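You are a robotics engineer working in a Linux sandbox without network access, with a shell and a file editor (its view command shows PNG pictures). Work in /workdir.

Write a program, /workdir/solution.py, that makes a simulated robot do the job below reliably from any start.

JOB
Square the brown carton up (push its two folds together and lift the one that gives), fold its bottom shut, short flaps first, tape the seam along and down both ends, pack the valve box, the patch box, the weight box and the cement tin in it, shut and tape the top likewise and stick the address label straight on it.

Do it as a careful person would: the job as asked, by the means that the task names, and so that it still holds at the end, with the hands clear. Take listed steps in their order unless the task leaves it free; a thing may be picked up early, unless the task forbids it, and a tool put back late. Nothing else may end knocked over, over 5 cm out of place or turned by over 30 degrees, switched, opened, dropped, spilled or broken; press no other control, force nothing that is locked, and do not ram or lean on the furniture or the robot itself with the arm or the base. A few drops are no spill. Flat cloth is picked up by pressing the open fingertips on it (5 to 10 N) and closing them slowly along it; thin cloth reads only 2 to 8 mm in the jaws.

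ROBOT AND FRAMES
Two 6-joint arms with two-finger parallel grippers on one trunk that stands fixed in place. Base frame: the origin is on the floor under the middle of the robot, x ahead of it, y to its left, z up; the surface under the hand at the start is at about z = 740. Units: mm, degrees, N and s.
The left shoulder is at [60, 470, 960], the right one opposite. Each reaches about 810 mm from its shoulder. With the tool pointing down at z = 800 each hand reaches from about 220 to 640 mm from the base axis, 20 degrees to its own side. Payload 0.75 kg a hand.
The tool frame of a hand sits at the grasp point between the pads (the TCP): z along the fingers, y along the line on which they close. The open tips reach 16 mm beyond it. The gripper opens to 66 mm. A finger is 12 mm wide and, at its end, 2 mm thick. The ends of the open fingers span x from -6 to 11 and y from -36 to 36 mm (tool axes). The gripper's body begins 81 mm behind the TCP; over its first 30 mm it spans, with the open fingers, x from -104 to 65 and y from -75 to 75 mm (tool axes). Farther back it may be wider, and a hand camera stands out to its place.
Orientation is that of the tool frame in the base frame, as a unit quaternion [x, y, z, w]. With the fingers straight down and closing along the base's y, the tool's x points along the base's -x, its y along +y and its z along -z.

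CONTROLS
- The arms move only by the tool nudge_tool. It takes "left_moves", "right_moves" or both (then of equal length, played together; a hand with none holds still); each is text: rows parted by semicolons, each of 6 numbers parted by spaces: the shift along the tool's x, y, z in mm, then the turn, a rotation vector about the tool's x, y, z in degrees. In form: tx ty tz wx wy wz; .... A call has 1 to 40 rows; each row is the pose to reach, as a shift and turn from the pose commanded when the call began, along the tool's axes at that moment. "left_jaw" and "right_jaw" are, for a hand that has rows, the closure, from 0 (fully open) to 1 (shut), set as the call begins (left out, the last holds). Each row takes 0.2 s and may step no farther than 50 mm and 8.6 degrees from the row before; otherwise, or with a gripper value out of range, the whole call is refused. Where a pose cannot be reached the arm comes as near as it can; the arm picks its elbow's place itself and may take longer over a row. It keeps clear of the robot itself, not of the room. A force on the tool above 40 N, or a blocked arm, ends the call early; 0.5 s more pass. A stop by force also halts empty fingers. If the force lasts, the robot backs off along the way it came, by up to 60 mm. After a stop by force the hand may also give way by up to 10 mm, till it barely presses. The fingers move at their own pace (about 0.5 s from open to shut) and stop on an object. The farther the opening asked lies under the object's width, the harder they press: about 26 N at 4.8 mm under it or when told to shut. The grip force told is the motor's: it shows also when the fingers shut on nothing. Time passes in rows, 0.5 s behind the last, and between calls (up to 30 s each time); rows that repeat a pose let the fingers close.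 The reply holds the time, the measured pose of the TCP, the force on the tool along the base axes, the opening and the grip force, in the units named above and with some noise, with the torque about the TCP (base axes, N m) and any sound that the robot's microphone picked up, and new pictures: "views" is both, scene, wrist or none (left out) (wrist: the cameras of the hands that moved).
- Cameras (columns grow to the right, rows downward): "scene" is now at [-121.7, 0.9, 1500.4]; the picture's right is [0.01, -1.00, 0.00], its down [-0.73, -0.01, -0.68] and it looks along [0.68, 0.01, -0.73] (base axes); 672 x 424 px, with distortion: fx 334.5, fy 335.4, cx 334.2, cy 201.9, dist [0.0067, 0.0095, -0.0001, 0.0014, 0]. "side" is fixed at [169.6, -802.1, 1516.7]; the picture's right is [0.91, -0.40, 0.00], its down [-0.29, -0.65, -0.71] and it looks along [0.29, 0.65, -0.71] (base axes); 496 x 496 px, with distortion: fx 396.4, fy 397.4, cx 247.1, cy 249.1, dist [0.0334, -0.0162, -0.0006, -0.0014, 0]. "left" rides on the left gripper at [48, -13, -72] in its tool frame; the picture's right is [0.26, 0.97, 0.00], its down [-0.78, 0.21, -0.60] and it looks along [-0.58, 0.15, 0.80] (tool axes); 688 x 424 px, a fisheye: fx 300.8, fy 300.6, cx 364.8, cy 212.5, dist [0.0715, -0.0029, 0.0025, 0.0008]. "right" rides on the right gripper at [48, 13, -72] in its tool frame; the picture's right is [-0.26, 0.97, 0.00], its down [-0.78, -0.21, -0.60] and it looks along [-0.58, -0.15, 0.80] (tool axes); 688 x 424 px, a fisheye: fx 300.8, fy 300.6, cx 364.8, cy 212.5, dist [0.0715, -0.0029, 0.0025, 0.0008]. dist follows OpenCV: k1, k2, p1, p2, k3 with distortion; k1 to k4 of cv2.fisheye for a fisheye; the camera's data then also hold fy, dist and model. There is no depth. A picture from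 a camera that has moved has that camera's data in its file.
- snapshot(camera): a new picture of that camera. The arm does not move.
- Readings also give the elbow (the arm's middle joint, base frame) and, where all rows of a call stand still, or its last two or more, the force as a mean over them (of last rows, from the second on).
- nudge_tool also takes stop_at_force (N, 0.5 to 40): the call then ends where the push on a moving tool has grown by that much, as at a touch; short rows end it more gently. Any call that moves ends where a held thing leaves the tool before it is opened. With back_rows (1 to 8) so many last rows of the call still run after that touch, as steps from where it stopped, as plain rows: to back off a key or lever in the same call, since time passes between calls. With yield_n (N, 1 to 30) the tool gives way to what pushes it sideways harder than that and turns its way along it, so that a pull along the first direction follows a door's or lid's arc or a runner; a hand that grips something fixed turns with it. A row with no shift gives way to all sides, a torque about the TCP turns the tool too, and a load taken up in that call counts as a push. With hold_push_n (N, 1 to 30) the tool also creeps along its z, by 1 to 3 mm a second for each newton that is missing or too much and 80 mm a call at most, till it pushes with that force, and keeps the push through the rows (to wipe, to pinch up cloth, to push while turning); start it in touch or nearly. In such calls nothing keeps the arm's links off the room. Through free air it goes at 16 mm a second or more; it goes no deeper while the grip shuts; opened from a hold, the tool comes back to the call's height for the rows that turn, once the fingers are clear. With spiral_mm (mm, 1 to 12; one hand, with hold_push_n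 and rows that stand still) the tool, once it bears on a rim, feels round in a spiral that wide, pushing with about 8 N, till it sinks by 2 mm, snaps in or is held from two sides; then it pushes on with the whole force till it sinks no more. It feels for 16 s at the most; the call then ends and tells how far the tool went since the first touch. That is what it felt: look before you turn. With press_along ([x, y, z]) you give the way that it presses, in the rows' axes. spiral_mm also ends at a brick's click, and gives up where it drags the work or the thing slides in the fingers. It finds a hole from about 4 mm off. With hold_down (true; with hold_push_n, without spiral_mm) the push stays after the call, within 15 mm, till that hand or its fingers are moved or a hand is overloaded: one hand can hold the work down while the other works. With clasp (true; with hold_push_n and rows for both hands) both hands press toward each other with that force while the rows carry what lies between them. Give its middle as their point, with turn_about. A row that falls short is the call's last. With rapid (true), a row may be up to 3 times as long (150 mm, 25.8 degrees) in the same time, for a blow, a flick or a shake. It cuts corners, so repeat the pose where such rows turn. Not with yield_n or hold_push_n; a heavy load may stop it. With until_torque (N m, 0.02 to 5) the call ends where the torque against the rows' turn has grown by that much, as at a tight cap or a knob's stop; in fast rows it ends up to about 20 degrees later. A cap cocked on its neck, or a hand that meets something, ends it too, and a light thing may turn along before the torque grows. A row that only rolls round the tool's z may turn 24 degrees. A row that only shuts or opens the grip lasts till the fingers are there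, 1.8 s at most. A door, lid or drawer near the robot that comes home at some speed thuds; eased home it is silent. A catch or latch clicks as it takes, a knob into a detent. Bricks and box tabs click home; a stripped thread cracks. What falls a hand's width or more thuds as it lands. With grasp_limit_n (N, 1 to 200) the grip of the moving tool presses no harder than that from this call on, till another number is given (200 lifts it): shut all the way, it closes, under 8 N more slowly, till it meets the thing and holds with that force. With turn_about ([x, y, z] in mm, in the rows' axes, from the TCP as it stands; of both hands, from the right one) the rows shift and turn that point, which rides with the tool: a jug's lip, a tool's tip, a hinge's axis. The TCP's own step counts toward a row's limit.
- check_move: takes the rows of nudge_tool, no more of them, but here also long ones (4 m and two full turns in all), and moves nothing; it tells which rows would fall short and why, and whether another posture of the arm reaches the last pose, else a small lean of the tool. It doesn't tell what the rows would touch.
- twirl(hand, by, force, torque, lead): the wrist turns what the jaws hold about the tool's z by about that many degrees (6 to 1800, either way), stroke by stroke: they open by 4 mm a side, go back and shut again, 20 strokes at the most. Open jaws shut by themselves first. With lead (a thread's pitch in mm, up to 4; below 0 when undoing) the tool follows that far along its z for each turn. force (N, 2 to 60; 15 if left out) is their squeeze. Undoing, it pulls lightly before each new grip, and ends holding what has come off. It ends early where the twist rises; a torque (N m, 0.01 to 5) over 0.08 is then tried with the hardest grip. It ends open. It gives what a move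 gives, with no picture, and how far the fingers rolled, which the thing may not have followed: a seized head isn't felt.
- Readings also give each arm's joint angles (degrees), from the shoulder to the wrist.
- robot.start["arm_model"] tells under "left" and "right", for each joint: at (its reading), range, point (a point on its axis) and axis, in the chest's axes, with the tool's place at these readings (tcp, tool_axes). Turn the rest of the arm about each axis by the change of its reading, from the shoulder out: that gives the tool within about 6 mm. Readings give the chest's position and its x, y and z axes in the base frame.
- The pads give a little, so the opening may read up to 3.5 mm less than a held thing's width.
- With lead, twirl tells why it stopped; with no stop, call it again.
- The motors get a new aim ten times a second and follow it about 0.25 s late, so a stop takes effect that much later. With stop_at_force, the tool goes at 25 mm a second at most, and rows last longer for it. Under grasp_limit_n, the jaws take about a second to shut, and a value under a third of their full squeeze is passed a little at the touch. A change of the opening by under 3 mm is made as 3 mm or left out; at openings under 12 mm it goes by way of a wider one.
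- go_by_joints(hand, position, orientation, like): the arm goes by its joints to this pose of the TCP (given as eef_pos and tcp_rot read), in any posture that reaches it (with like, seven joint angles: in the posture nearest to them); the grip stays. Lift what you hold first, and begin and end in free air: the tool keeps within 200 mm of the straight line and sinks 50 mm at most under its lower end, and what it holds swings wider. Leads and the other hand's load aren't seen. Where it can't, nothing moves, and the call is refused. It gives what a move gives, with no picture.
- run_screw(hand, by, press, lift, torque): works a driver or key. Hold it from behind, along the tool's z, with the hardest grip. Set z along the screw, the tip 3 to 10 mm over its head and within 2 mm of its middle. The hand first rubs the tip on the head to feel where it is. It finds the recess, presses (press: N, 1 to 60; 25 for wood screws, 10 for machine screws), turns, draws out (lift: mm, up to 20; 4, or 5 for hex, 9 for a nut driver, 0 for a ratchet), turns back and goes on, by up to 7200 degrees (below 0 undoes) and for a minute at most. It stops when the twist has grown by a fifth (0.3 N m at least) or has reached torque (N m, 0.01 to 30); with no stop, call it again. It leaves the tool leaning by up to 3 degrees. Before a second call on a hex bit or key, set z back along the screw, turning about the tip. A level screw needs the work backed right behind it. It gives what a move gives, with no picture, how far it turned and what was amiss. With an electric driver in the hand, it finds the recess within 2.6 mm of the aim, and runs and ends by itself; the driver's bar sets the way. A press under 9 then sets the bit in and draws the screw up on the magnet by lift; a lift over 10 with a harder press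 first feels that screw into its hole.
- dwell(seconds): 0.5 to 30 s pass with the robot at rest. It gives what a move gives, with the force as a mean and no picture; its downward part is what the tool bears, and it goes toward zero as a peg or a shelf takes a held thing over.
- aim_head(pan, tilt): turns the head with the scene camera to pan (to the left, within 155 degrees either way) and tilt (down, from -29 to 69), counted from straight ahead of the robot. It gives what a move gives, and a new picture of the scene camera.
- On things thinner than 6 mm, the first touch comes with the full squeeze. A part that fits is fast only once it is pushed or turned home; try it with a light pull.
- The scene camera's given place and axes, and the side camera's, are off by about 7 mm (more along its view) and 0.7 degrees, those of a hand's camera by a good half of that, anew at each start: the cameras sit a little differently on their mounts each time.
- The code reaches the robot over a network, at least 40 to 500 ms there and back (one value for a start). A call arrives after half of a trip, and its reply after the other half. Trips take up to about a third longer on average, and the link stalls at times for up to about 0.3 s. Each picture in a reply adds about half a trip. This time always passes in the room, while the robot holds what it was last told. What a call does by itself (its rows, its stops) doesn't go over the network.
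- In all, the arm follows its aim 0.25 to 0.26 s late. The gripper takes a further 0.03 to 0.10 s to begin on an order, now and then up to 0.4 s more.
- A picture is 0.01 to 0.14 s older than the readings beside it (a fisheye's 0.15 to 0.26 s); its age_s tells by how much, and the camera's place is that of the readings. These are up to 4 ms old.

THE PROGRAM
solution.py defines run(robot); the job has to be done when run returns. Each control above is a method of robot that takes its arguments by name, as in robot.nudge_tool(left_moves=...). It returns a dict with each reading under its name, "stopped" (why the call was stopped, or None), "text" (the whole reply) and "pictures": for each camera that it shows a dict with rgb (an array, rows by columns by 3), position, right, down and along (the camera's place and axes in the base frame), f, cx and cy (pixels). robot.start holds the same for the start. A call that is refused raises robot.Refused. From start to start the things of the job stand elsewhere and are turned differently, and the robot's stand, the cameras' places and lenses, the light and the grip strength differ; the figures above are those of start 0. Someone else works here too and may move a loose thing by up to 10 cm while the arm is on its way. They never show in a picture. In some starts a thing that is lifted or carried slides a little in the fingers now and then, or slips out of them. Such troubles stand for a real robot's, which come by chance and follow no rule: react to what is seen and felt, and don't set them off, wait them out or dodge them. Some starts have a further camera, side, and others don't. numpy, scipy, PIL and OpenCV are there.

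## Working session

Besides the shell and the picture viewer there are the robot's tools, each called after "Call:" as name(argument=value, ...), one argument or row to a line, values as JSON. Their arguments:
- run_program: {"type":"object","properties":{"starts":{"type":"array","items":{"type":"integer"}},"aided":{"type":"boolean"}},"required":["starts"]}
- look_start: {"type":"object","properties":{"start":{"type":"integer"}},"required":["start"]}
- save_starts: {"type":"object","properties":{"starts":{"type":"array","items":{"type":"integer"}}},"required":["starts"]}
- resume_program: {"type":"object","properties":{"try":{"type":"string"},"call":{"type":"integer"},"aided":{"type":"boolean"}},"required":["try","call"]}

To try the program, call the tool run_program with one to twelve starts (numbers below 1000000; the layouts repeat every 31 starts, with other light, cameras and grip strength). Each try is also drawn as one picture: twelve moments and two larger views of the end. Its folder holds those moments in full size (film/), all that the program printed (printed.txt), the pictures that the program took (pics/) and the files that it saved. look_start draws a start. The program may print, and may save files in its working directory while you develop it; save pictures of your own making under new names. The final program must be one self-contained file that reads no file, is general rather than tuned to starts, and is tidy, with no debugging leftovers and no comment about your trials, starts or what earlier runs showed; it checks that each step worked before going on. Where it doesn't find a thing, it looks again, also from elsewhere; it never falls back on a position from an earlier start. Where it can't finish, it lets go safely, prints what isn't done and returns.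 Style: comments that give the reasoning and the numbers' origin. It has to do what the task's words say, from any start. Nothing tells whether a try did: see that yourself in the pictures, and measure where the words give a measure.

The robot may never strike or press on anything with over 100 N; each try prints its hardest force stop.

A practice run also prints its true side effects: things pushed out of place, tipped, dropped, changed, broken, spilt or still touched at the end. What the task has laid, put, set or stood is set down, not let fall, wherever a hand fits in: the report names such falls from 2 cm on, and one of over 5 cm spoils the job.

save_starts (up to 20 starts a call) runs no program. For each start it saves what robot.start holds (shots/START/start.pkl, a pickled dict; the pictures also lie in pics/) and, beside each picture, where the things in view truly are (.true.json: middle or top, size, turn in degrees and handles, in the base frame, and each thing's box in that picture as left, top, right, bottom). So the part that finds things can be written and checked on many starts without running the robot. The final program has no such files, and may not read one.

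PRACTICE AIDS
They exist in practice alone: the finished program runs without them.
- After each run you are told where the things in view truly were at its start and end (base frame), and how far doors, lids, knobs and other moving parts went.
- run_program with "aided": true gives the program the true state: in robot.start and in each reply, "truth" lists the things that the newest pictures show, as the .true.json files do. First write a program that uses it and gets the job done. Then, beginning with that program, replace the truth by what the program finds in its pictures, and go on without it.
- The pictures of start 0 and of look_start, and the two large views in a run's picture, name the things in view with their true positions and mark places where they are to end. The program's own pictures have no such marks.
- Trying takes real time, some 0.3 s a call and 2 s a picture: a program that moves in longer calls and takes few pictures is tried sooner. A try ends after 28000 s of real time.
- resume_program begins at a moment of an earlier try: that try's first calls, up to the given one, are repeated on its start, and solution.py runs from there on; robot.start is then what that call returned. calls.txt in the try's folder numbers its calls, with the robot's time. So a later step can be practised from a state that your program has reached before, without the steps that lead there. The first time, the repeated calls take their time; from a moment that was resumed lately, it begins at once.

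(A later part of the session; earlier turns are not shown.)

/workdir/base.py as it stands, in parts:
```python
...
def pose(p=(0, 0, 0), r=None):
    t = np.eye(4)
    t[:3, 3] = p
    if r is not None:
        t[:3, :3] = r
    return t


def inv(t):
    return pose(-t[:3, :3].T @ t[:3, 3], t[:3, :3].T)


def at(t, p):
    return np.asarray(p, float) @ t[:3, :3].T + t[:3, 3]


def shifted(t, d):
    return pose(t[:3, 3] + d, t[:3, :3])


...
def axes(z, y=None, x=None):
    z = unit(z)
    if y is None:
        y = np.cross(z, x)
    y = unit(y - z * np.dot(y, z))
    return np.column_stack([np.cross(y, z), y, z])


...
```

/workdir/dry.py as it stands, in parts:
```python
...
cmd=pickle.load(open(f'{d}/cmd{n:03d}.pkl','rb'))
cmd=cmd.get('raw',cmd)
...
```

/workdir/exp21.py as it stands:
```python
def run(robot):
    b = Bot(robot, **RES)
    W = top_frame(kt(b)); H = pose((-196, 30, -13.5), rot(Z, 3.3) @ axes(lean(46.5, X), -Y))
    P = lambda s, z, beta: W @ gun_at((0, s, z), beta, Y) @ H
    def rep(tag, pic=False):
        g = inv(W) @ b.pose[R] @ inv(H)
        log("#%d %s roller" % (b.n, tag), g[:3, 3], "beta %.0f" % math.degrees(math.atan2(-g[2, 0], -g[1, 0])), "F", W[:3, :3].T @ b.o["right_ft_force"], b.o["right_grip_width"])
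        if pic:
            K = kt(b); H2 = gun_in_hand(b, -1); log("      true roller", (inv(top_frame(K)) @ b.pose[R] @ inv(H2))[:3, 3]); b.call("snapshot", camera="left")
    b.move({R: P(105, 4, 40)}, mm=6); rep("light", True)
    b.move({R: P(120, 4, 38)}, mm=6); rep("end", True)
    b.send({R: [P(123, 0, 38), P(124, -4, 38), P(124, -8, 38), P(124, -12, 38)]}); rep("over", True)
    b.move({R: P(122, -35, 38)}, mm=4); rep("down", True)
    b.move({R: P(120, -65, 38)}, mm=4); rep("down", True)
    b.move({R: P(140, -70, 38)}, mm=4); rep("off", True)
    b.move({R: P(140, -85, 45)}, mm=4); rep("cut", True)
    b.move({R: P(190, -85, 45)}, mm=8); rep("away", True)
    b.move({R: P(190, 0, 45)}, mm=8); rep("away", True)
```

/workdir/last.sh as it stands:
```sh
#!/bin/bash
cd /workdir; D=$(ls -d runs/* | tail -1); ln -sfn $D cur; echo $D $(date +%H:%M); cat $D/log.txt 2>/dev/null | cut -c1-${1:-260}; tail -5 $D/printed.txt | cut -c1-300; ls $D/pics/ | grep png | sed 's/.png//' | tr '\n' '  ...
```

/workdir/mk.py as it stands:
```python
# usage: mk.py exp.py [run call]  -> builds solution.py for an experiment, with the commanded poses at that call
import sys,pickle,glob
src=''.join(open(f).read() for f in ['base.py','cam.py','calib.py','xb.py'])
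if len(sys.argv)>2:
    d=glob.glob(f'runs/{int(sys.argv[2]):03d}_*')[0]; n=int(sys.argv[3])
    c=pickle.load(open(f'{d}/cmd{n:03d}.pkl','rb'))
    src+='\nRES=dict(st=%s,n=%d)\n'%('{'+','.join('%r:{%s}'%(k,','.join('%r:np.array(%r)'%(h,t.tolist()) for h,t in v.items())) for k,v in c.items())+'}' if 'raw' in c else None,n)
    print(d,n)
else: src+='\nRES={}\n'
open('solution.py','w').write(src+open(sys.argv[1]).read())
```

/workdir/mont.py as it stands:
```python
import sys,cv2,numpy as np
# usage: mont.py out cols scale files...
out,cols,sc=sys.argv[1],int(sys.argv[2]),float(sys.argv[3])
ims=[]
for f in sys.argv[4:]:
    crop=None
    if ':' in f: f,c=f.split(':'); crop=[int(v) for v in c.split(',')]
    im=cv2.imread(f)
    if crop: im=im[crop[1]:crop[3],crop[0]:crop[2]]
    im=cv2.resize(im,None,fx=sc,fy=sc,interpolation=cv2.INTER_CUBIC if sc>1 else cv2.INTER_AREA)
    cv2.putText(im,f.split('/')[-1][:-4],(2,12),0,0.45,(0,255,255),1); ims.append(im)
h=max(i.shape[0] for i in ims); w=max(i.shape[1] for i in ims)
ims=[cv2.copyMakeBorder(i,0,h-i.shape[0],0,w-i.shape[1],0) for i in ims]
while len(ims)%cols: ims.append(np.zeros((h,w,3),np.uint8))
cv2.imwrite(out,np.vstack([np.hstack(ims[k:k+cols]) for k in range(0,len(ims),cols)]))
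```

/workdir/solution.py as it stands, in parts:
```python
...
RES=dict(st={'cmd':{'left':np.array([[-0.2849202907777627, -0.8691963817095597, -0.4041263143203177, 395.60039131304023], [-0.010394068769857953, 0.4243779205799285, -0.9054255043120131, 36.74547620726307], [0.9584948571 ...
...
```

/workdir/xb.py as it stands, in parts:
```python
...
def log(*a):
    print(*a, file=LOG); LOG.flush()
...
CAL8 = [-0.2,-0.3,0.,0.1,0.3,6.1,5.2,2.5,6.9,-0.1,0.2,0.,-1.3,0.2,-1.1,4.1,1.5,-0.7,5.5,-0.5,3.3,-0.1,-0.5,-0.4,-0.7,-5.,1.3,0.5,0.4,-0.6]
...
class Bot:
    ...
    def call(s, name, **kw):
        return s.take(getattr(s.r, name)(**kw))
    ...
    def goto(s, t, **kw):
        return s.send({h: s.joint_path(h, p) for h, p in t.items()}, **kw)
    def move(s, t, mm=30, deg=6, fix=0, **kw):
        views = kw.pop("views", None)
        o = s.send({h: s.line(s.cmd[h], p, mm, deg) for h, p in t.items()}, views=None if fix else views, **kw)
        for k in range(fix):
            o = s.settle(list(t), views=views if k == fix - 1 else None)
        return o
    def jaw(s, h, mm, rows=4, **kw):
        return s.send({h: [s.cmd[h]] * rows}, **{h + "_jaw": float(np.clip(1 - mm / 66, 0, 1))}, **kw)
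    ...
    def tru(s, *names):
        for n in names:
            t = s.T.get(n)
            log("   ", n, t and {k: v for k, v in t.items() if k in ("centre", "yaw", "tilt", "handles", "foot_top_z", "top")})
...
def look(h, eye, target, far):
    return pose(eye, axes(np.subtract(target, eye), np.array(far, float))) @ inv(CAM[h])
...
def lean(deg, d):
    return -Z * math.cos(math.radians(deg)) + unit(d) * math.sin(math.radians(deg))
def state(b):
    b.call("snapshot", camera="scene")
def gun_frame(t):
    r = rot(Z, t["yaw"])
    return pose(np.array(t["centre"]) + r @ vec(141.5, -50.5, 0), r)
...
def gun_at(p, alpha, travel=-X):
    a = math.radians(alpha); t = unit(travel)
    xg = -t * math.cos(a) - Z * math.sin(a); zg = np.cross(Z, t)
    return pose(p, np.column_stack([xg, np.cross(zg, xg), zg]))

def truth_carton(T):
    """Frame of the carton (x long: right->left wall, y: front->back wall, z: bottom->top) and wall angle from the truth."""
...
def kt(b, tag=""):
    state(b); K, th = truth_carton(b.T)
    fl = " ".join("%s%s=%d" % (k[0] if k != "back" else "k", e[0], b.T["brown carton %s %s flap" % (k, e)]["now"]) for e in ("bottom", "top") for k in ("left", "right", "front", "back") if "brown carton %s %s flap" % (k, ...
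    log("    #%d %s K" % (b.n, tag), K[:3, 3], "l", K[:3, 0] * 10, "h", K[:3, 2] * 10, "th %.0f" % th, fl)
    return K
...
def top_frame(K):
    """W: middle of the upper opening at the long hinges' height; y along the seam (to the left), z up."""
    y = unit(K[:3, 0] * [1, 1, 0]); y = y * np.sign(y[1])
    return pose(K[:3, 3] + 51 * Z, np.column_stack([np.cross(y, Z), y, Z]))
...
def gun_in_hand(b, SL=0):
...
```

View /workdir/v/a.png

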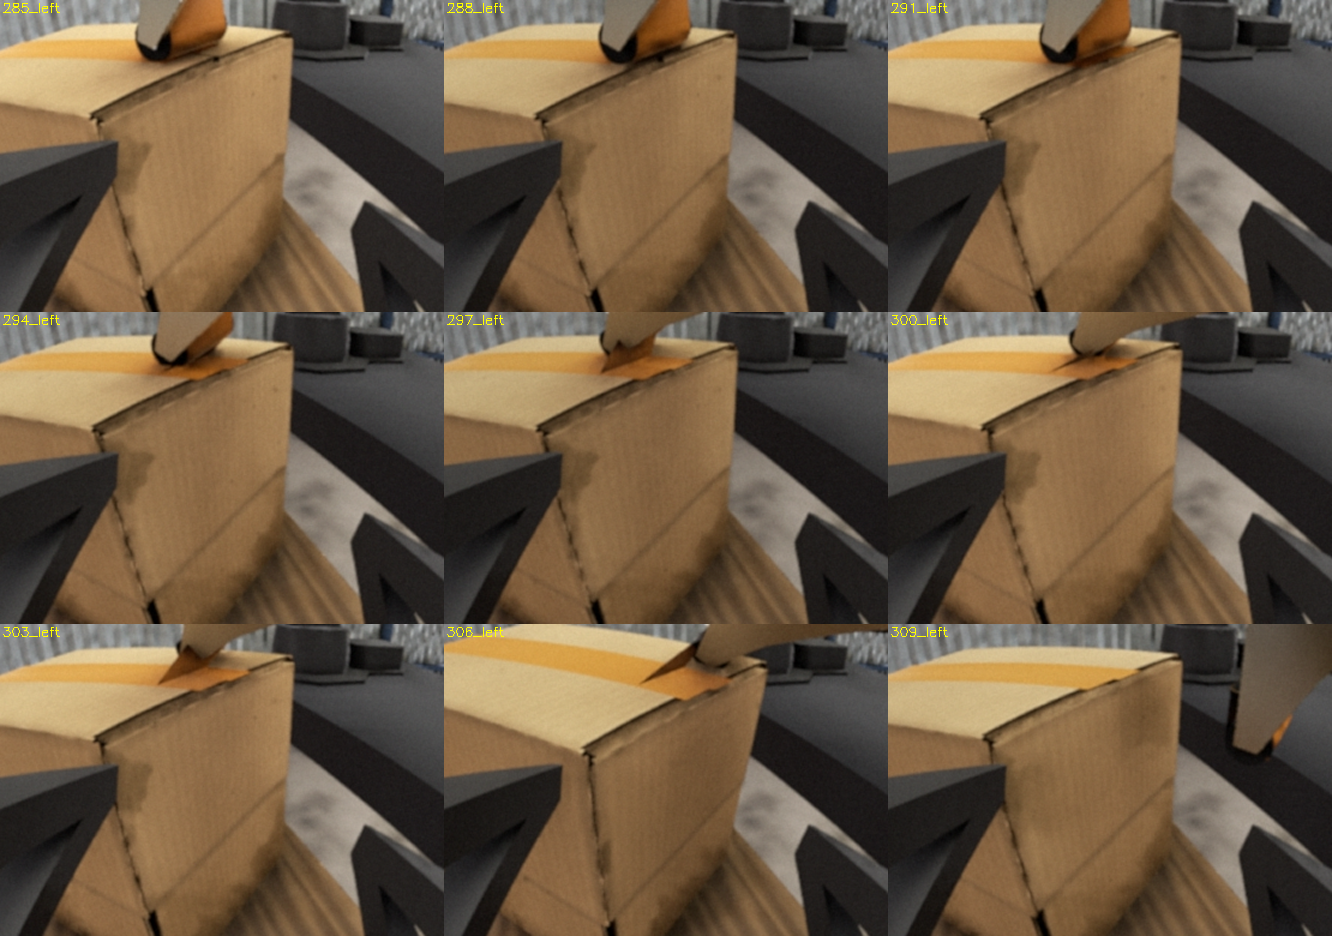

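```bash
cd /workdir && python3 - <<'E'
s=open('exp21.py').read()
s=s[:s.index("    b.move({R: P(105, 4, 40)}")]
s+='''    b.move({R: P(105, 6, 40)}, mm=6)
    b.move({R: P(148, 6, 38)}, mm=6); rep("end", True)
    b.move({R: P(143, -10, 38)}, mm=4); rep("over", True)
    b.move({R: P(125, -18, 38)}, mm=4); rep("back", True)
    b.move({R: P(122, -35, 38)}, mm=4); rep("down", True)
    b.move({R: P(120, -60, 38)}, mm=4); rep("down", True)
    b.move({R: P(140, -70, 38)}, mm=4); rep("off", True)
    b.move({R: P(140, -85, 45)}, mm=4); rep("cut", True)
    b.move({R: P(190, -85, 45)}, mm=8); rep("away", True)
'''
open('exp21.py','w').write(s)
E
python3 mk.py exp21.py 51 228 && python3 dry.py 51 228; rm v/a.png
```

```text
runs/051_start8 228
dry ok
```

Call:
resume_program(
  try="051_start8",
  call=228,
  aided=true,
)

```text
start 8: the program ran to its end; ended at 368 s after 26 calls; force stops 0; side effects: depot gun is still touched; picture: runs/054_start8/film.png
truly, at the start (base frame, mm): brown carton middle [393.0, -13.0, 742.0], turned -90.0 degrees; valve box middle [305.0, 192.0, 761.0], turned -29.0 degrees; brown carton inside top [349.0, -13.0, 828.0], turned -90.0 degrees; patch box middle [346.0, 364.0, 756.0], turned -57.0 degrees; weight box middle [446.0, 322.0, 757.0], turned -13.0 degrees; cement tin middle [467.0, 173.0, 766.0], turned -117.0 degrees; address label middle [568.0, 277.0, 815.0], turned -107.0 degrees; brown carton left wall middle [394.0, 22.0, 749.0], turned to 2.0 degrees (shut 90.0, open 0.0); brown carton left bottom flap middle [304.0, 23.0, 749.0], turned to 0.0 degrees (shut 90.0, open 0.0); brown carton front bottom flap middle [300.0, -12.0, 742.0], turned to 0.0 degrees (shut 90.0, open 0.0); brown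 carton left top flap middle [484.0, 21.0, 749.0], turned to 0.0 degrees (shut 90.0, open 0.0); brown carton front top flap middle [487.0, -14.0, 742.0], turned to 0.0 degrees (shut 90.0, open 0.0); brown carton back wall middle [392.0, -183.0, 752.0], turned to 178.0 degrees (shut 90.0, open 0.0); brown carton back bottom flap middle [298.0, -182.0, 752.0], turned to 0.0 degrees (shut 90.0, open 0.0); spare tape roll middle [470.0, 450.0, 764.0], turned -90.0 degrees; brown carton back top flap middle [486.0, -184.0, 752.0], turned to 0.0 degrees (shut 90.0, open 0.0)
truly, at the end (base frame, mm): brown carton middle [366.0, -257.0, 876.0], turned -53.0 degrees; valve box middle [299.0, 193.0, 761.0], turned -28.0 degrees; brown carton inside top [435.0, -205.0, 921.0], turned -53.0 degrees; patch box middle [346.0, 364.0, 756.0], turned -57.0 degrees; weight box middle [446.0, 322.0, 757.0], turned -13.0 degrees; cement tin middle [482.0, 173.0, 766.0], turned -120.0 degrees; address label middle [568.0, 277.0, 815.0], turned -107.0 degrees; red tape gun middle [269.0, 11.0, 972.0], turned -54.0 degrees; brown carton left wall middle [362.0, -109.0, 876.0], turned to 89.0 degrees (shut 90.0, open 0.0); brown carton left bottom flap middle [388.0, -144.0, 923.0], turned to 90.0 degrees (shut 90.0, open 0.0); brown carton left top flap middle [362.0, -109.0, 787.0], turned to -0.1 degrees (shut 90.0, open 0.0); brown carton back wall middle [506.0, -154.0, 876.0], turned to 91.0 degrees (shut 90.0, open 0.0); brown carton back bottom flap middle [472.0, -180.0, 927.0], turned to 90.2 degrees (shut 90.0, open 0.0); brown carton back top flap middle [506.0, -154.0, 783.0], turned to 0.9 degrees (shut 90.0, open 0.0); brown carton front bottom flap middle [401.0, -231.0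, 927.0], turned to 90.2 degrees (shut 90.0, open 0.0); brown carton front top flap middle [367.0, -257.0, 783.0], turned to 0.8 degrees (shut 90.0, open 0.0)
truly, parts that move: brown carton left wall turns from 90 (shut) to 0 (open) degrees: 2 at the start, 2 to 89 on the way, 89 at the end; brown carton left bottom flap turns from 90 (shut) to 0 (open) degrees: 0 at the start, 0 to 90 on the way, 90 at the end; brown carton front bottom flap turns from 90 (shut) to 0 (open) degrees: 0 at the start, 0 to 90.3 on the way, 90.2 at the end; brown carton left top flap turns from 90 (shut) to 0 (open) degrees: 0 at the start, -0.1 to 0 on the way, -0.1 at the end; brown carton front top flap turns from 90 (shut) to 0 (open) degrees: 0 at the start, 0 to 0.8 on the way, 0.8 at the end; brown carton back wall turns from 90 (shut) to 0 (open) degrees: 178 at the start, 91 to 178 on the way, 91 at the end; brown carton back bottom flap turns from 90 (shut) to 0 (open) degrees: 0 at the start, 0 to 90.3 on the way, 90.2 at the end; brown carton back top flap turns from 90 (shut) to 0 (open) degrees: 0 at the start, 0 to 0.9 on the way, 0.9 at the end
```

```bash
cd /workdir && ./last.sh 150 1 | sed 's/ l \[.*//'; python3 mont.py v/a.png 4 1.0 $(ls cur/pics/*left.png | tail -8 | sed 's/$/:170,0,520,260/')
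```

```text
runs/054_start8 21:08
    #229  K [ 425.1 -190.1  876.3]
#231 end roller [ -2.7 151.   -2.4] beta 39 F [-12.7 -17.8  -7.8] 21.8
    #232  K [ 425.1 -190.1  876.3]
   gun phi 46.3 slip 0.1 tcp in gun [-197.4   32.   -14.2] tilt 90
      true roller [ -3.9 142.7   3.4]
#234 over roller [ -3.  146.1 -20.1] beta 38 F [14.1 19.7 -3.6] 21.8
    #235  K [ 425.1 -190.1  876.3]
   gun phi 46.6 slip 0.1 tcp in gun [-198.3   31.   -13.6] tilt 90
      true roller [ -2.8 136.3 -13.9]
#237 back roller [ -3.5 128.9 -29.6] beta 39 F [13.7 18.2 -3.5] 21.8
    #238  K [ 433.5 -201.4  876.3]
   gun phi 46.5 slip 0.1 tcp in gun [-197.3   31.1  -14.1] tilt 90
      true roller [ -3.9 134.2 -23. ]
#240 down roller [ -3.6 124.9 -45.9] beta 39 F [ 6.9 11.8 -1. ] 21.8
    #241  K [ 435.7 -204.6  876.3]
   gun phi 46.6 slip -0.2 tcp in gun [-198.    31.3  -14. ] tilt 90
      true roller [ -2.4 134.2 -40.6]
#243 down roller [ -3.3 124.  -69.7] beta 39 F [0.7 3.7 1.3] 21.8
    #244  K [ 435.9 -205.3  876.3]
   gun phi 46.5 slip -0.5 tcp in gun [-198.    31.3  -13.5] tilt 90
      true roller [ -2.2 134.8 -65.3]
  #246 ['heard: snap']
#246 off roller [ -3.9 142.4 -77.8] beta 39 F [-10.7 -16.1  -4.5] 21.8
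    #247  K [ 436.  -205.6  876.3]
   gun phi 46.9 slip -0.8 tcp in gun [-197.    31.7  -13.3] tilt 90
      true roller [ -0.8 155.2 -73.8]
#249 cut roller [ -4.5 142.1 -95.8] beta 46 F [12.3 16.6 -5.9] 21.8
    #250  K [ 436.  -205.6  876.3]
   gun phi 46.3 slip -0.7 tcp in gun [-196.4   31.   -14. ] tilt 90
      true roller [ -3.9 154.3 -91.3]
#252 away roller [ -5.2 193.  -93.9] beta 46 F [-12.6 -18.2  -5.2] 21.8
    #253  K [ 436.  -205.6  876.3]
   gun phi 46.5 slip -0.7 tcp in gun [-196.2   30.5  -13.7] tilt 90
      true roller [ -3.4 204.9 -89. ]
 
```

View /workdir/v/a.png

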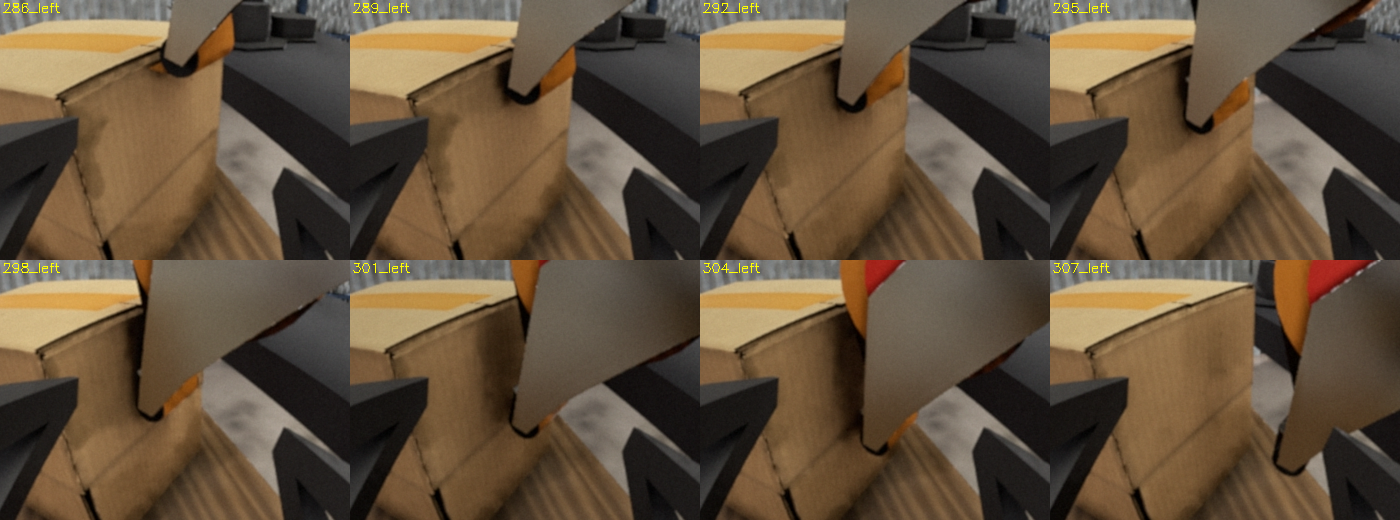

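```bash
cd /workdir
python3 - <<'E'
s=open('exp21.py').read()
s=s[:s.index("    b.move({R: P(105, 6, 40)}")]
s+='''    b.move({R: P(190, 60, 45)}); b.move({R: P(0, 60, 70)}); b.move({R: P(-230, 50, 90)})
    b.move({R: shifted(P(-230, -40, 90), W[:3, 0] * 50)}, views="wrist")
    b.move({R: shifted(P(-230, -80, 70), W[:3, 0] * 0)}, views="wrist")
'''
open('exp22.py','w').write(s)
E
python3 mk.py exp22.py 54 253 && python3 dry.py 54 253; rm v/a.png
```

```text
runs/054_start8 253
dry ok
```

Call:
resume_program(
  try="054_start8",
  call=253,
  aided=true,
)

```text
start 8: the program ran to its end; ended at 379 s after 6 calls; force stops 0; side effects: depot gun is still touched; picture: runs/055_start8/film.png
truly, at the start (base frame, mm): brown carton middle [393.0, -13.0, 742.0], turned -90.0 degrees; valve box middle [305.0, 192.0, 761.0], turned -29.0 degrees; brown carton inside top [349.0, -13.0, 828.0], turned -90.0 degrees; patch box middle [346.0, 364.0, 756.0], turned -57.0 degrees; weight box middle [446.0, 322.0, 757.0], turned -13.0 degrees; cement tin middle [467.0, 173.0, 766.0], turned -117.0 degrees; address label middle [568.0, 277.0, 815.0], turned -107.0 degrees; brown carton left wall middle [394.0, 22.0, 749.0], turned to 2.0 degrees (shut 90.0, open 0.0); brown carton left bottom flap middle [304.0, 23.0, 749.0], turned to 0.0 degrees (shut 90.0, open 0.0); brown carton front bottom flap middle [300.0, -12.0, 742.0], turned to 0.0 degrees (shut 90.0, open 0.0); brown carton left top flap middle [484.0, 21.0, 749.0], turned to 0.0 degrees (shut 90.0, open 0.0); brown carton front top flap middle [487.0, -14.0, 742.0], turned to 0.0 degrees (shut 90.0, open 0.0); brown carton back wall middle [392.0, -183.0, 752.0], turned to 178.0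 degrees (shut 90.0, open 0.0); brown carton back bottom flap middle [298.0, -182.0, 752.0], turned to 0.0 degrees (shut 90.0, open 0.0); spare tape roll middle [470.0, 450.0, 764.0], turned -90.0 degrees; brown carton back top flap middle [486.0, -184.0, 752.0], turned to 0.0 degrees (shut 90.0, open 0.0)
truly, at the end (base frame, mm): brown carton middle [366.0, -257.0, 876.0], turned -53.0 degrees; valve box middle [299.0, 193.0, 761.0], turned -28.0 degrees; brown carton inside top [435.0, -205.0, 921.0], turned -53.0 degrees; patch box middle [346.0, 364.0, 756.0], turned -57.0 degrees; weight box middle [446.0, 322.0, 757.0], turned -13.0 degrees; cement tin middle [482.0, 173.0, 766.0], turned -120.0 degrees; address label middle [568.0, 277.0, 815.0], turned -107.0 degrees; red tape gun middle [574.0, -387.0, 986.0], turned -55.0 degrees; brown carton right bottom flap middle [485.0, -268.0, 923.0], turned to 90.0 degrees (shut 90.0, open 0.0); brown carton left wall middle [362.0, -109.0, 876.0], turned to 89.0 degrees (shut 90.0, open 0.0); brown carton right wall middle [510.0, -302.0, 876.0], turned to 89.0 degrees (shut 90.0, open 0.0); brown carton left bottom flap middle [388.0, -144.0, 923.0], turned to 90.0 degrees (shut 90.0, open 0.0); brown carton left top flap middle [362.0, -109.0, 787.0], turned to -0.1 degrees (shut 90.0, open 0.0); brown carton back bottom flap middle [472.0, -180.0, 927.0], turned to 90.2 degrees (shut 90.0, open 0.0); brown carton back wall middle [506.0, -154.0, 876.0], turned to 91.0 degrees (shut 90.0, open 0.0); brown carton front bottom flap middle [401.0, -231.0, 927.0], turned to 90.2 degrees (shut 90.0, open 0.0)
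truly, parts that move: brown carton left wall turns from 90 (shut) to 0 (open) degrees: 2 at the start, 2 to 89 on the way, 89 at the end; brown carton left bottom flap turns from 90 (shut) to 0 (open) degrees: 0 at the start, 0 to 90 on the way, 90 at the end; brown carton front bottom flap turns from 90 (shut) to 0 (open) degrees: 0 at the start, 0 to 90.3 on the way, 90.2 at the end; brown carton left top flap turns from 90 (shut) to 0 (open) degrees: 0 at the start, -0.1 to 0 on the way, -0.1 at the end; brown carton front top flap turns from 90 (shut) to 0 (open) degrees: 0 at the start, 0 to 0.8 on the way, 0.8 at the end; brown carton back wall turns from 90 (shut) to 0 (open) degrees: 178 at the start, 91 to 178 on the way, 91 at the end; brown carton back bottom flap turns from 90 (shut) to 0 (open) degrees: 0 at the start, 0 to 90.3 on the way, 90.2 at the end; brown carton back top flap turns from 90 (shut) to 0 (open) degrees: 0 at the start, 0 to 0.9 on the way, 0.9 at the end
```

```bash
cd /workdir && ./last.sh 150 1 | sed 's/ l \[.*//'; python3 mont.py v/a.png 2 1.0 $(ls cur/pics/*right.png | tail -2)
```

```text
runs/055_start8 21:11
    #254  K [ 436.  -205.6  876.3]
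 
```

View /workdir/v/a.png

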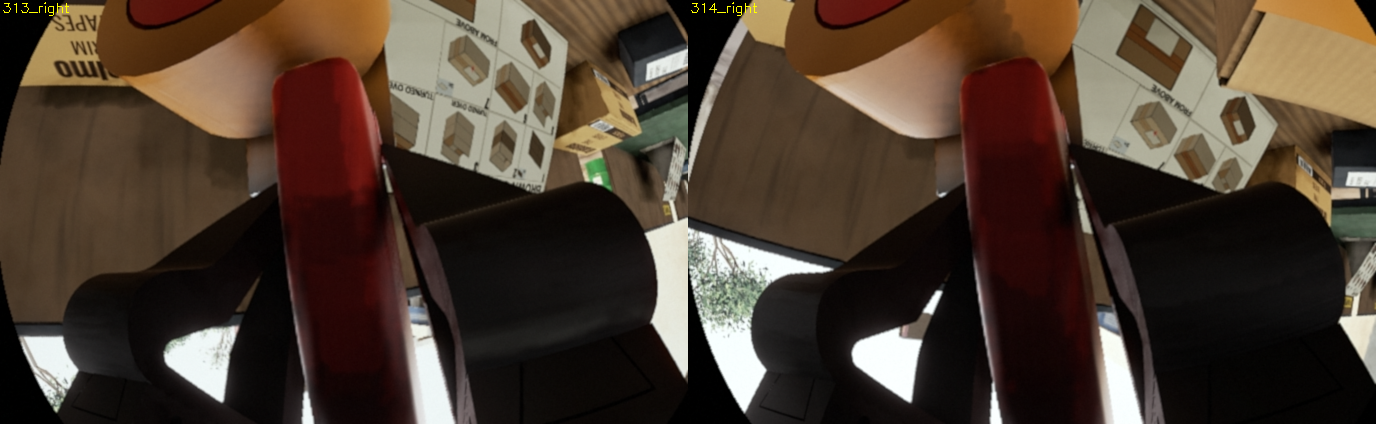

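```bash
cd /workdir && cat > exp22.py <<'E'
def run(robot):
    b = Bot(robot, **RES)
    W = top_frame(kt(b))
    G = gun_frame(dict(centre=[493, -432, 769], yaw=31)); g = G @ pose((-197, 31, -12), axes(lean(50, X), -Y))
    b.move({R: shifted(b.cmd[R], 120 * Z)})
    b.goto({R: shifted(g, 260 * Z)}, views="scene"); gun_in_hand(b)
    b.move({R: shifted(g, 60 * Z)}, views="scene"); gun_in_hand(b)
    b.move({R: shifted(g, 0 * Z)}, mm=6, views="scene"); gun_in_hand(b); b.tru("red tape gun"); b.rep("down", [R])
    b.jaw(R, 50); b.move({R: shifted(g, 120 * Z)}, views="scene"); b.tru("red tape gun")
    b.goto({R: look(R, at(W, (-20, -290, 90)), at(W, (0, -122, -100)), -Z)}, views="wrist", right_jaw=0)
E
python3 mk.py exp22.py 55 259 && python3 dry.py 55 259; rm v/a.png
```

```text
runs/055_start8 259
[(533, 'b.goto({R: look(R, at(W, (-20, -290, 90)), at(W, (0, -122, -100)), -Z)}, views="wrist", right_jaw=0)')] AssertionError('no ik right [[  -0.3    0.8   -0.5  564.8]\n [   0.     0.5    0.8 -396.2]\n [   0.9    0.3   -0.2  954. ]\n [   0.     0.     0.     1. ]]')
```

```bash
cd /workdir && sed -i 's/at(W, (-20, -290, 90)), at(W, (0, -122, -100)), -Z)/at(W, (-110, -240, 50)), at(W, (0, -122, -130)), -Z)/' exp22.py && python3 mk.py exp22.py 55 259 && python3 dry.py 55 259
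```

```text
runs/055_start8 259
dry ok
```

Call:
resume_program(
  try="055_start8",
  call=259,
  aided=true,
)

```text
start 8: the program ran to its end; ended at 401 s after 8 calls; force stops 0; side effects: none; picture: runs/056_start8/film.png
truly, at the start (base frame, mm): brown carton middle [393.0, -13.0, 742.0], turned -90.0 degrees; valve box middle [305.0, 192.0, 761.0], turned -29.0 degrees; brown carton inside top [349.0, -13.0, 828.0], turned -90.0 degrees; patch box middle [346.0, 364.0, 756.0], turned -57.0 degrees; weight box middle [446.0, 322.0, 757.0], turned -13.0 degrees; cement tin middle [467.0, 173.0, 766.0], turned -117.0 degrees; address label middle [568.0, 277.0, 815.0], turned -107.0 degrees; brown carton left wall middle [394.0, 22.0, 749.0], turned to 2.0 degrees (shut 90.0, open 0.0); brown carton left bottom flap middle [304.0, 23.0, 749.0], turned to 0.0 degrees (shut 90.0, open 0.0); brown carton front bottom flap middle [300.0, -12.0, 742.0], turned to 0.0 degrees (shut 90.0, open 0.0); brown carton left top flap middle [484.0, 21.0, 749.0], turned to 0.0 degrees (shut 90.0, open 0.0); brown carton front top flap middle [487.0, -14.0, 742.0], turned to 0.0 degrees (shut 90.0, open 0.0); brown carton back wall middle [392.0, -183.0, 752.0], turned to 178.0 degrees (shut 90.0, open 0.0); brown carton back bottom flap middle [298.0, -182.0, 752.0], turned to 0.0 degrees (shut 90.0, open 0.0); spare tape roll middle [470.0, 450.0, 764.0], turned -90.0 degrees; brown carton back top flap middle [486.0, -184.0, 752.0], turned to 0.0 degrees (shut 90.0, open 0.0)
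truly, at the end (base frame, mm): brown carton middle [347.0, -229.0, 876.0], turned -53.0 degrees; valve box middle [299.0, 193.0, 761.0], turned -28.0 degrees; brown carton inside top [416.0, -178.0, 921.0], turned -53.0 degrees; patch box middle [346.0, 364.0, 756.0], turned -57.0 degrees; weight box middle [446.0, 322.0, 757.0], turned -13.0 degrees; cement tin middle [482.0, 173.0, 766.0], turned -120.0 degrees; address label middle [568.0, 277.0, 815.0], turned -107.0 degrees; brown carton right wall middle [490.0, -277.0, 876.0], turned to 89.0 degrees (shut 90.0, open 0.0); brown carton left wall middle [345.0, -81.0, 876.0], turned to 89.0 degrees (shut 90.0, open 0.0); red tape gun middle [492.0, -440.0, 769.0], turned 31.0 degrees; brown carton left bottom flap middle [370.0, -116.0, 923.0], turned to 90.0 degrees (shut 90.0, open 0.0); brown carton right bottom flap middle [465.0, -241.0, 923.0], turned to 90.0 degrees (shut 90.0, open 0.0); brown carton right top flap middle [490.0, -277.0, 787.0], turned to 0.1 degrees (shut 90.0, open 0.0); brown carton left top flap middle [345.0, -81.0, 787.0], turned to -0.1 degrees (shut 90.0, open 0.0); brown carton back wall middle [488.0, -128.0, 876.0], turned to 91.0 degrees (shut 90.0, open 0.0); brown carton back bottom flap middle [453.0, -154.0, 927.0], turned to 90.2 degrees (shut 90.0, open 0.0)
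truly, parts that move: brown carton left wall turns from 90 (shut) to 0 (open) degrees: 2 at the start, 2 to 89 on the way, 89 at the end; brown carton left bottom flap turns from 90 (shut) to 0 (open) degrees: 0 at the start, 0 to 90 on the way, 90 at the end; brown carton front bottom flap turns from 90 (shut) to 0 (open) degrees: 0 at the start, 0 to 90.2 on the way, 90.2 at the end; brown carton left top flap turns from 90 (shut) to 0 (open) degrees: 0 at the start, -0.1 to 0 on the way, -0.1 at the end; brown carton front top flap turns from 90 (shut) to 0 (open) degrees: 0 at the start, 0 to 0.8 on the way, 0.8 at the end; brown carton back wall turns from 90 (shut) to 0 (open) degrees: 178 at the start, 91 to 178 on the way, 91 at the end; brown carton back bottom flap turns from 90 (shut) to 0 (open) degrees: 0 at the start, 0 to 90.2 on the way, 90.2 at the end; brown carton back top flap turns from 90 (shut) to 0 (open) degrees: 0 at the start, 0 to 0.9 on the way, 0.9 at the end
```

```bash
cd /workdir && ./last.sh 150 1 | sed 's/ l \[.*//'; python3 mont.py v/a.png 2 1.0 $(ls cur/pics/*right.png | tail -1) $(ls cur/pics/*scene.png | tail -1)
```

```text
runs/056_start8 21:13
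    #260  K [ 436.  -205.6  876.1]
   gun phi 48.5 slip 0.4 tcp in gun [-192.5   37.1   -6.9] tilt 1
   gun phi 48.5 slip 0.4 tcp in gun [-191.8   35.5   -7.4] tilt 1
   gun phi 48.5 slip 0.6 tcp in gun [-192.1   35.1   -8.2] tilt 1
    red tape gun {'centre': [492.0, -440.0, 770.0], 'yaw': 31.0, 'tilt': 1, 'foot_top_z': [737.0, 802.0], 'handles': [[420.0, -503.0, 768.0]]}
#264 down r at [ 456.5 -480.2  760.8] err [ 1.1 -2.9  3.8] [-0.5 -0.1 -0.4] F [-12.0, 1.3, 22.8] w 21.8 22.6
    red tape gun {'centre': [492.0, -440.0, 769.0], 'yaw': 31.0, 'tilt': 0, 'foot_top_z': [740.0, 798.0], 'handles': [[421.0, -503.0, 769.0]]}
 
```

View /workdir/v/a.png

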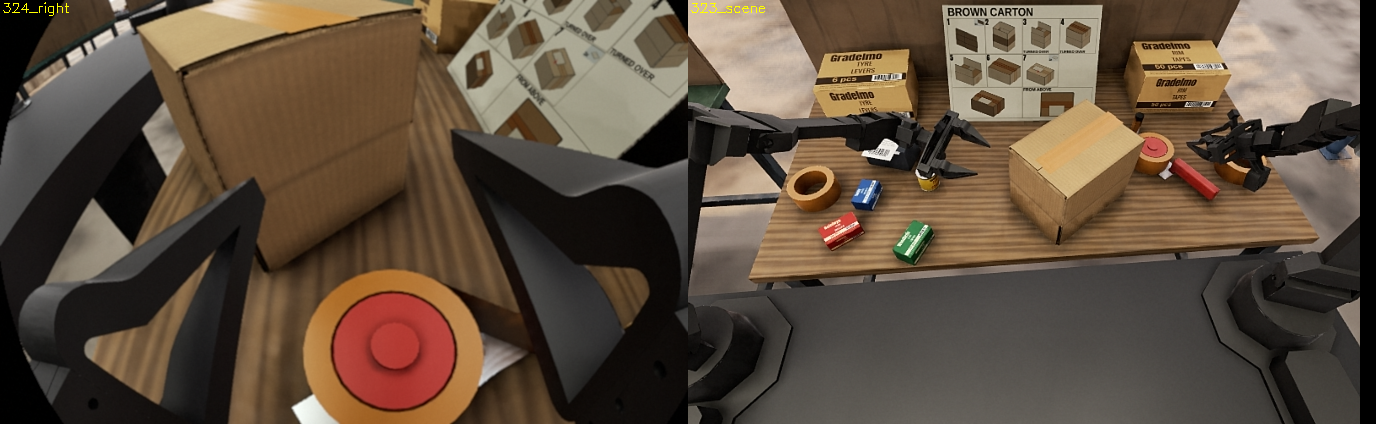

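```bash
cd /workdir
cat > exp23.py <<'E'
def run(robot):
    b = Bot(robot, **RES)
    W = top_frame(kt(b)); H = pose((-197, 30, -13.3), axes(lean(48.9, X), -Y))
    P = lambda s, z, beta: W @ gun_at((0, s, z), beta, Y) @ H
    def rep(tag):
        g = inv(W) @ b.pose[R] @ inv(H)
        state(b); K, _ = truth_carton(b.T); H2 = gun_in_hand(b, -1)
        log("#%d %s roller" % (b.n, tag), g[:3, 3], b.o["right_grip_width"], "true", (inv(top_frame(K)) @ b.pose[R] @ inv(H2))[:3, 3], "K", K[:3, 3])
    b.move({R: P(-160, -75, 100)}); b.move({R: P(-105, -75, 100)}, mm=4); rep("in")
    for z in (-55, -35, -15):
        b.move({R: P(-105, z, 100)}, mm=5); rep("up")
    b.move({R: P(-105, 20, 100)}, mm=5); rep("up")
    b.move({R: P(-90, 0, 90)}, mm=5); rep("top")
    b.move({R: P(-60, 0, 80)}, mm=5); rep("top")
    b.call("snapshot", camera="side")
E
python3 mk.py exp23.py 49 201 && python3 dry.py 49 201; rm v/a.png
```

```text
runs/049_start8 201
dry ok
```

Call:
resume_program(
  try="049_start8",
  call=201,
  aided=true,
)

```text
start 8: the program ran to its end; ended at 333 s after 17 calls; force stops 0; side effects: depot carton back bottom is still touched; depot carton front bottom is still touched; depot gun is still touched; picture: runs/057_start8/film.png
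truly, at the start (base frame, mm): brown carton middle [393.0, -13.0, 742.0], turned -90.0 degrees; valve box middle [305.0, 192.0, 761.0], turned -29.0 degrees; brown carton inside top [349.0, -13.0, 828.0], turned -90.0 degrees; patch box middle [346.0, 364.0, 756.0], turned -57.0 degrees; weight box middle [446.0, 322.0, 757.0], turned -13.0 degrees; cement tin middle [467.0, 173.0, 766.0], turned -117.0 degrees; address label middle [568.0, 277.0, 815.0], turned -107.0 degrees; brown carton left wall middle [394.0, 22.0, 749.0], turned to 2.0 degrees (shut 90.0, open 0.0); brown carton left bottom flap middle [304.0, 23.0, 749.0], turned to 0.0 degrees (shut 90.0, open 0.0); brown carton front bottom flap middle [300.0, -12.0, 742.0], turned to 0.0 degrees (shut 90.0, open 0.0); brown carton left top flap middle [484.0, 21.0, 749.0], turned to 0.0 degrees (shut 90.0, open 0.0); brown carton front top flap middle [487.0, -14.0, 742.0], turned to 0.0 degrees (shut 90.0, open 0.0); brown carton back wall middle [392.0, -183.0, 752.0], turned to 178.0 degrees (shut 90.0, open 0.0); brown carton back bottom flap middle [298.0, -182.0, 752.0], turned to 0.0 degrees (shut 90.0, open 0.0); spare tape roll middle [470.0, 450.0, 764.0], turned -90.0 degrees; brown carton back top flap middle [486.0, -184.0, 752.0], turned to 0.0 degrees (shut 90.0, open 0.0)
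truly, at the end (base frame, mm): brown carton middle [355.0, -241.0, 876.0], turned -53.0 degrees; valve box middle [299.0, 193.0, 761.0], turned -28.0 degrees; brown carton inside top [424.0, -189.0, 921.0], turned -53.0 degrees; patch box middle [346.0, 364.0, 756.0], turned -57.0 degrees; weight box middle [446.0, 322.0, 757.0], turned -13.0 degrees; cement tin middle [482.0, 173.0, 766.0], turned -120.0 degrees; address label middle [568.0, 277.0, 815.0], turned -107.0 degrees; brown carton front bottom flap middle [389.0, -215.0, 927.0], turned to 90.3 degrees (shut 90.0, open 0.0); brown carton back bottom flap middle [461.0, -165.0, 927.0], turned to 90.3 degrees (shut 90.0, open 0.0); brown carton left bottom flap middle [377.0, -128.0, 923.0], turned to 90.0 degrees (shut 90.0, open 0.0); red tape gun middle [476.0, -262.0, 1089.0], turned -55.0 degrees; brown carton right bottom flap middle [473.0, -252.0, 923.0], turned to 90.0 degrees (shut 90.0, open 0.0); brown carton back wall middle [495.0, -139.0, 876.0], turned to 91.0 degrees (shut 90.0, open 0.0); brown carton left wall middle [352.0, -93.0, 876.0], turned to 89.0 degrees (shut 90.0, open 0.0); brown carton right wall middle [499.0, -287.0, 876.0], turned to 89.0 degrees (shut 90.0, open 0.0); brown carton front top flap middle [355.0, -241.0, 783.0], turned to 0.8 degrees (shut 90.0, open 0.0)
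truly, parts that move: brown carton left wall turns from 90 (shut) to 0 (open) degrees: 2 at the start, 2 to 89 on the way, 89 at the end; brown carton left bottom flap turns from 90 (shut) to 0 (open) degrees: 0 at the start, 0 to 90 on the way, 90 at the end; brown carton front bottom flap turns from 90 (shut) to 0 (open) degrees: 0 at the start, 0 to 90.3 on the way, 90.3 at the end; brown carton left top flap turns from 90 (shut) to 0 (open) degrees: 0 at the start, -0.1 to 0 on the way, -0.1 at the end; brown carton front top flap turns from 90 (shut) to 0 (open) degrees: 0 at the start, 0 to 0.8 on the way, 0.8 at the end; brown carton back wall turns from 90 (shut) to 0 (open) degrees: 178 at the start, 91 to 178 on the way, 91 at the end; brown carton back bottom flap turns from 90 (shut) to 0 (open) degrees: 0 at the start, 0 to 90.3 on the way, 90.3 at the end; brown carton back top flap turns from 90 (shut) to 0 (open) degrees: 0 at the start, 0 to 0 on the way, 0 at the end
```

```bash
cd /workdir && ./last.sh 150 1 | sed 's/ l \[.*//'
```

```text
runs/057_start8 21:17
    #202  K [ 425.2 -190.   876.1]
   gun phi 49.1 slip 5.5 tcp in gun [-196.6   31.2  -13.6] tilt 90
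#205 in roller [  -2.4 -119.1  -78.4] 23.1 true [  -2.  -136.6  -82.5] K [ 425.2 -190.   876.1]
   gun phi 48.4 slip 6.6 tcp in gun [-198.6   31.2  -13.7] tilt 90
#207 up roller [  -3.2 -117.4  -59.5] 23.4 true [  -5.2 -138.6  -66.2] K [ 425.2 -190.   876.1]
   gun phi 48.9 slip 6.3 tcp in gun [-197.1   31.3  -13.8] tilt 90
#209 up roller [  -3.8 -116.7  -41.7] 23.4 true [  -3.8 -136.6  -46.9] K [ 425.2 -190.   876.1]
   gun phi 49.0 slip 6.3 tcp in gun [-197.5   30.6  -14.1] tilt 89
#211 up roller [  -3.2 -116.   -20.4] 23.4 true [  -3.4 -136.6  -25.9] K [ 425.2 -190.   876.1]
   gun phi 48.6 slip -1.2 tcp in gun [-199.8   31.6  -12.9] tilt 89
#213 up roller [  -2.4 -110.3   16.9] 22.8 true [  -3.  -104.2   15.9] K [ 425.2 -190.   876.1]
  #214 ['heard: rip']
   gun phi 46.8 slip -0.5 tcp in gun [-198.2   29.4  -13.2] tilt 90
#215 top roller [  4.  -89.   13.7] 21.8 true [ -3.  -87.8  13.2] K [ 425.2 -190.   876.1]
  #216 ['heard: rip']
   gun phi 46.1 slip -0.3 tcp in gun [-198.8   29.9  -13.2] tilt 90
#217 top roller [  4.9 -64.5  14.9] 21.8 true [ -4.6 -63.8  13.6] K [ 425.2 -190.   876.1]
 
```

```bash
cd /workdir && python3 - <<'E'
s=open('exp23.py').read()
s=s[:s.index("    b.move({R: P(-160, -75, 100)})")]
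s+='''    b.move({R: P(-170, -75, 120)})
    for beta, s in ((120, -105), (120, -92), (140, -100)):
        b.move({R: P(-170, -70, beta)}); b.move({R: P(s, -70, beta)}, mm=5); rep("in %d %d" % (beta, s))
        for z in (-50, -25):
            b.move({R: P(s, z, beta)}, mm=5); rep("up")
        b.move({R: P(-170, -25, beta)}, mm=10)
    b.call("snapshot", camera="side")
'''
open('exp23.py','w').write(s)
E
python3 mk.py exp23.py 49 201 && python3 dry.py 49 201
```

```text
runs/049_start8 201
dry ok
```

Call:
resume_program(
  try="049_start8",
  call=201,
  aided=true,
)

```text
start 8: the program ran to its end; ended at 347 s after 27 calls; force stops 0; side effects: depot carton back bottom is still touched; depot carton front bottom is still touched; depot gun is still touched; picture: runs/058_start8/film.png
truly, at the start (base frame, mm): brown carton middle [393.0, -13.0, 742.0], turned -90.0 degrees; valve box middle [305.0, 192.0, 761.0], turned -29.0 degrees; brown carton inside top [349.0, -13.0, 828.0], turned -90.0 degrees; patch box middle [346.0, 364.0, 756.0], turned -57.0 degrees; weight box middle [446.0, 322.0, 757.0], turned -13.0 degrees; cement tin middle [467.0, 173.0, 766.0], turned -117.0 degrees; address label middle [568.0, 277.0, 815.0], turned -107.0 degrees; brown carton left wall middle [394.0, 22.0, 749.0], turned to 2.0 degrees (shut 90.0, open 0.0); brown carton left bottom flap middle [304.0, 23.0, 749.0], turned to 0.0 degrees (shut 90.0, open 0.0); brown carton front bottom flap middle [300.0, -12.0, 742.0], turned to 0.0 degrees (shut 90.0, open 0.0); brown carton left top flap middle [484.0, 21.0, 749.0], turned to 0.0 degrees (shut 90.0, open 0.0); brown carton front top flap middle [487.0, -14.0, 742.0], turned to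 0.0 degrees (shut 90.0, open 0.0); brown carton back wall middle [392.0, -183.0, 752.0], turned to 178.0 degrees (shut 90.0, open 0.0); brown carton back bottom flap middle [298.0, -182.0, 752.0], turned to 0.0 degrees (shut 90.0, open 0.0); spare tape roll middle [470.0, 450.0, 764.0], turned -90.0 degrees; brown carton back top flap middle [486.0, -184.0, 752.0], turned to 0.0 degrees (shut 90.0, open 0.0)
truly, at the end (base frame, mm): brown carton middle [349.0, -233.0, 876.0], turned -53.0 degrees; valve box middle [299.0, 193.0, 761.0], turned -28.0 degrees; brown carton inside top [418.0, -181.0, 921.0], turned -53.0 degrees; patch box middle [346.0, 364.0, 756.0], turned -57.0 degrees; weight box middle [446.0, 322.0, 757.0], turned -13.0 degrees; cement tin middle [482.0, 173.0, 766.0], turned -120.0 degrees; address label middle [568.0, 277.0, 815.0], turned -107.0 degrees; brown carton front bottom flap middle [383.0, -207.0, 927.0], turned to 90.3 degrees (shut 90.0, open 0.0); brown carton back bottom flap middle [454.0, -157.0, 927.0], turned to 90.3 degrees (shut 90.0, open 0.0); brown carton left bottom flap middle [371.0, -120.0, 923.0], turned to 90.0 degrees (shut 90.0, open 0.0); red tape gun middle [614.0, -446.0, 941.0], turned 131.0 degrees; brown carton right bottom flap middle [467.0, -244.0, 923.0], turned to 90.0 degrees (shut 90.0, open 0.0); brown carton back wall middle [489.0, -131.0, 876.0], turned to 91.1 degrees (shut 90.0, open 0.0); brown carton left wall middle [345.0, -85.0, 876.0], turned to 88.9 degrees (shut 90.0, open 0.0); brown carton right wall middle [492.0, -279.0, 876.0], turned to 88.9 degrees (shut 90.0, open 0.0); brown carton front top flap middle [349.0, -233.0, 783.0], turned to 0.8 degrees (shut 90.0, open 0.0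)
truly, parts that move: brown carton left wall turns from 90 (shut) to 0 (open) degrees: 2 at the start, 2 to 89 on the way, 88.9 at the end; brown carton left bottom flap turns from 90 (shut) to 0 (open) degrees: 0 at the start, 0 to 90 on the way, 90 at the end; brown carton front bottom flap turns from 90 (shut) to 0 (open) degrees: 0 at the start, 0 to 90.3 on the way, 90.3 at the end; brown carton left top flap turns from 90 (shut) to 0 (open) degrees: 0 at the start, 0 to 0 on the way, 0 at the end; brown carton front top flap turns from 90 (shut) to 0 (open) degrees: 0 at the start, 0 to 0.8 on the way, 0.8 at the end; brown carton back wall turns from 90 (shut) to 0 (open) degrees: 178 at the start, 91 to 178 on the way, 91.1 at the end; brown carton back bottom flap turns from 90 (shut) to 0 (open) degrees: 0 at the start, 0 to 90.3 on the way, 90.3 at the end; brown carton back top flap turns from 90 (shut) to 0 (open) degrees: 0 at the start, 0 to 0 on the way, 0 at the end
```

```bash
cd /workdir && ./last.sh 150 1 | sed 's/ l \[.*//'
```

```text
runs/058_start8 21:20
    #202  K [ 425.2 -190.   876.1]
   gun phi 48.6 slip 6.2 tcp in gun [-197.8   30.2  -14.1] tilt 90
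#206 in 120 -105 roller [  -3.1 -118.5  -78.4] 23.4 true [  -4.8 -136.1  -90.9] K [ 425.2 -190.   876.1]
   gun phi 48.7 slip 6.6 tcp in gun [-197.2   31.   -13.2] tilt 90
#208 up roller [  -5.4 -118.   -62.6] 23.4 true [  -5.8 -136.2  -74.9] K [ 425.2 -190.   876.1]
   gun phi 48.8 slip 6.6 tcp in gun [-196.7   30.3  -14.4] tilt 89
#210 up roller [  -4.6 -117.8  -36.7] 23.4 true [  -6.  -137.   -48.9] K [ 425.2 -190.   876.1]
   gun phi 47.5 slip 9.3 tcp in gun [-199.2   29.5  -13.4] tilt 90
#214 in 120 -92 roller [  -5.3 -111.3  -81.4] 24.1 true [ -10.  -138.7 -100. ] K [ 425.2 -190.   876.1]
   gun phi 47.4 slip 8.8 tcp in gun [-199.1   29.1  -12.8] tilt 90
#216 up roller [  -7.7 -110.   -64.3] 24.4 true [ -12.  -136.6  -82.2] K [ 425.2 -190.   876.1]
   gun phi 47.3 slip 9.1 tcp in gun [-198.4   28.8  -13. ] tilt 90
#218 up roller [  -7.  -108.2  -39.6] 24.4 true [ -11.7 -136.2  -57.4] K [ 425.2 -190.   876.1]
   gun phi 49.1 slip 7.6 tcp in gun [-200.1   28.9  -14.4] tilt 93
#222 in 140 -100 roller [  -4.9 -112.   -85.3] 23.8 true [  -5.2 -137.2 -109.5] K [ 418.8 -182.   876.1]
   gun phi 48.7 slip 8.4 tcp in gun [-199.1   29.2  -13.6] tilt 93
#224 up roller [  -6.2 -111.   -66.5] 23.8 true [  -6.8 -138.3  -91.7] K [ 418.8 -182.   876.1]
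   gun phi 48.4 slip 8.0 tcp in gun [-199.2   29.   -14.1] tilt 93
#226 up roller [  -5.1 -110.8  -41.5] 23.8 true [  -7.6 -137.3  -65.8] K [ 418.8 -182.   876.1]
 
```

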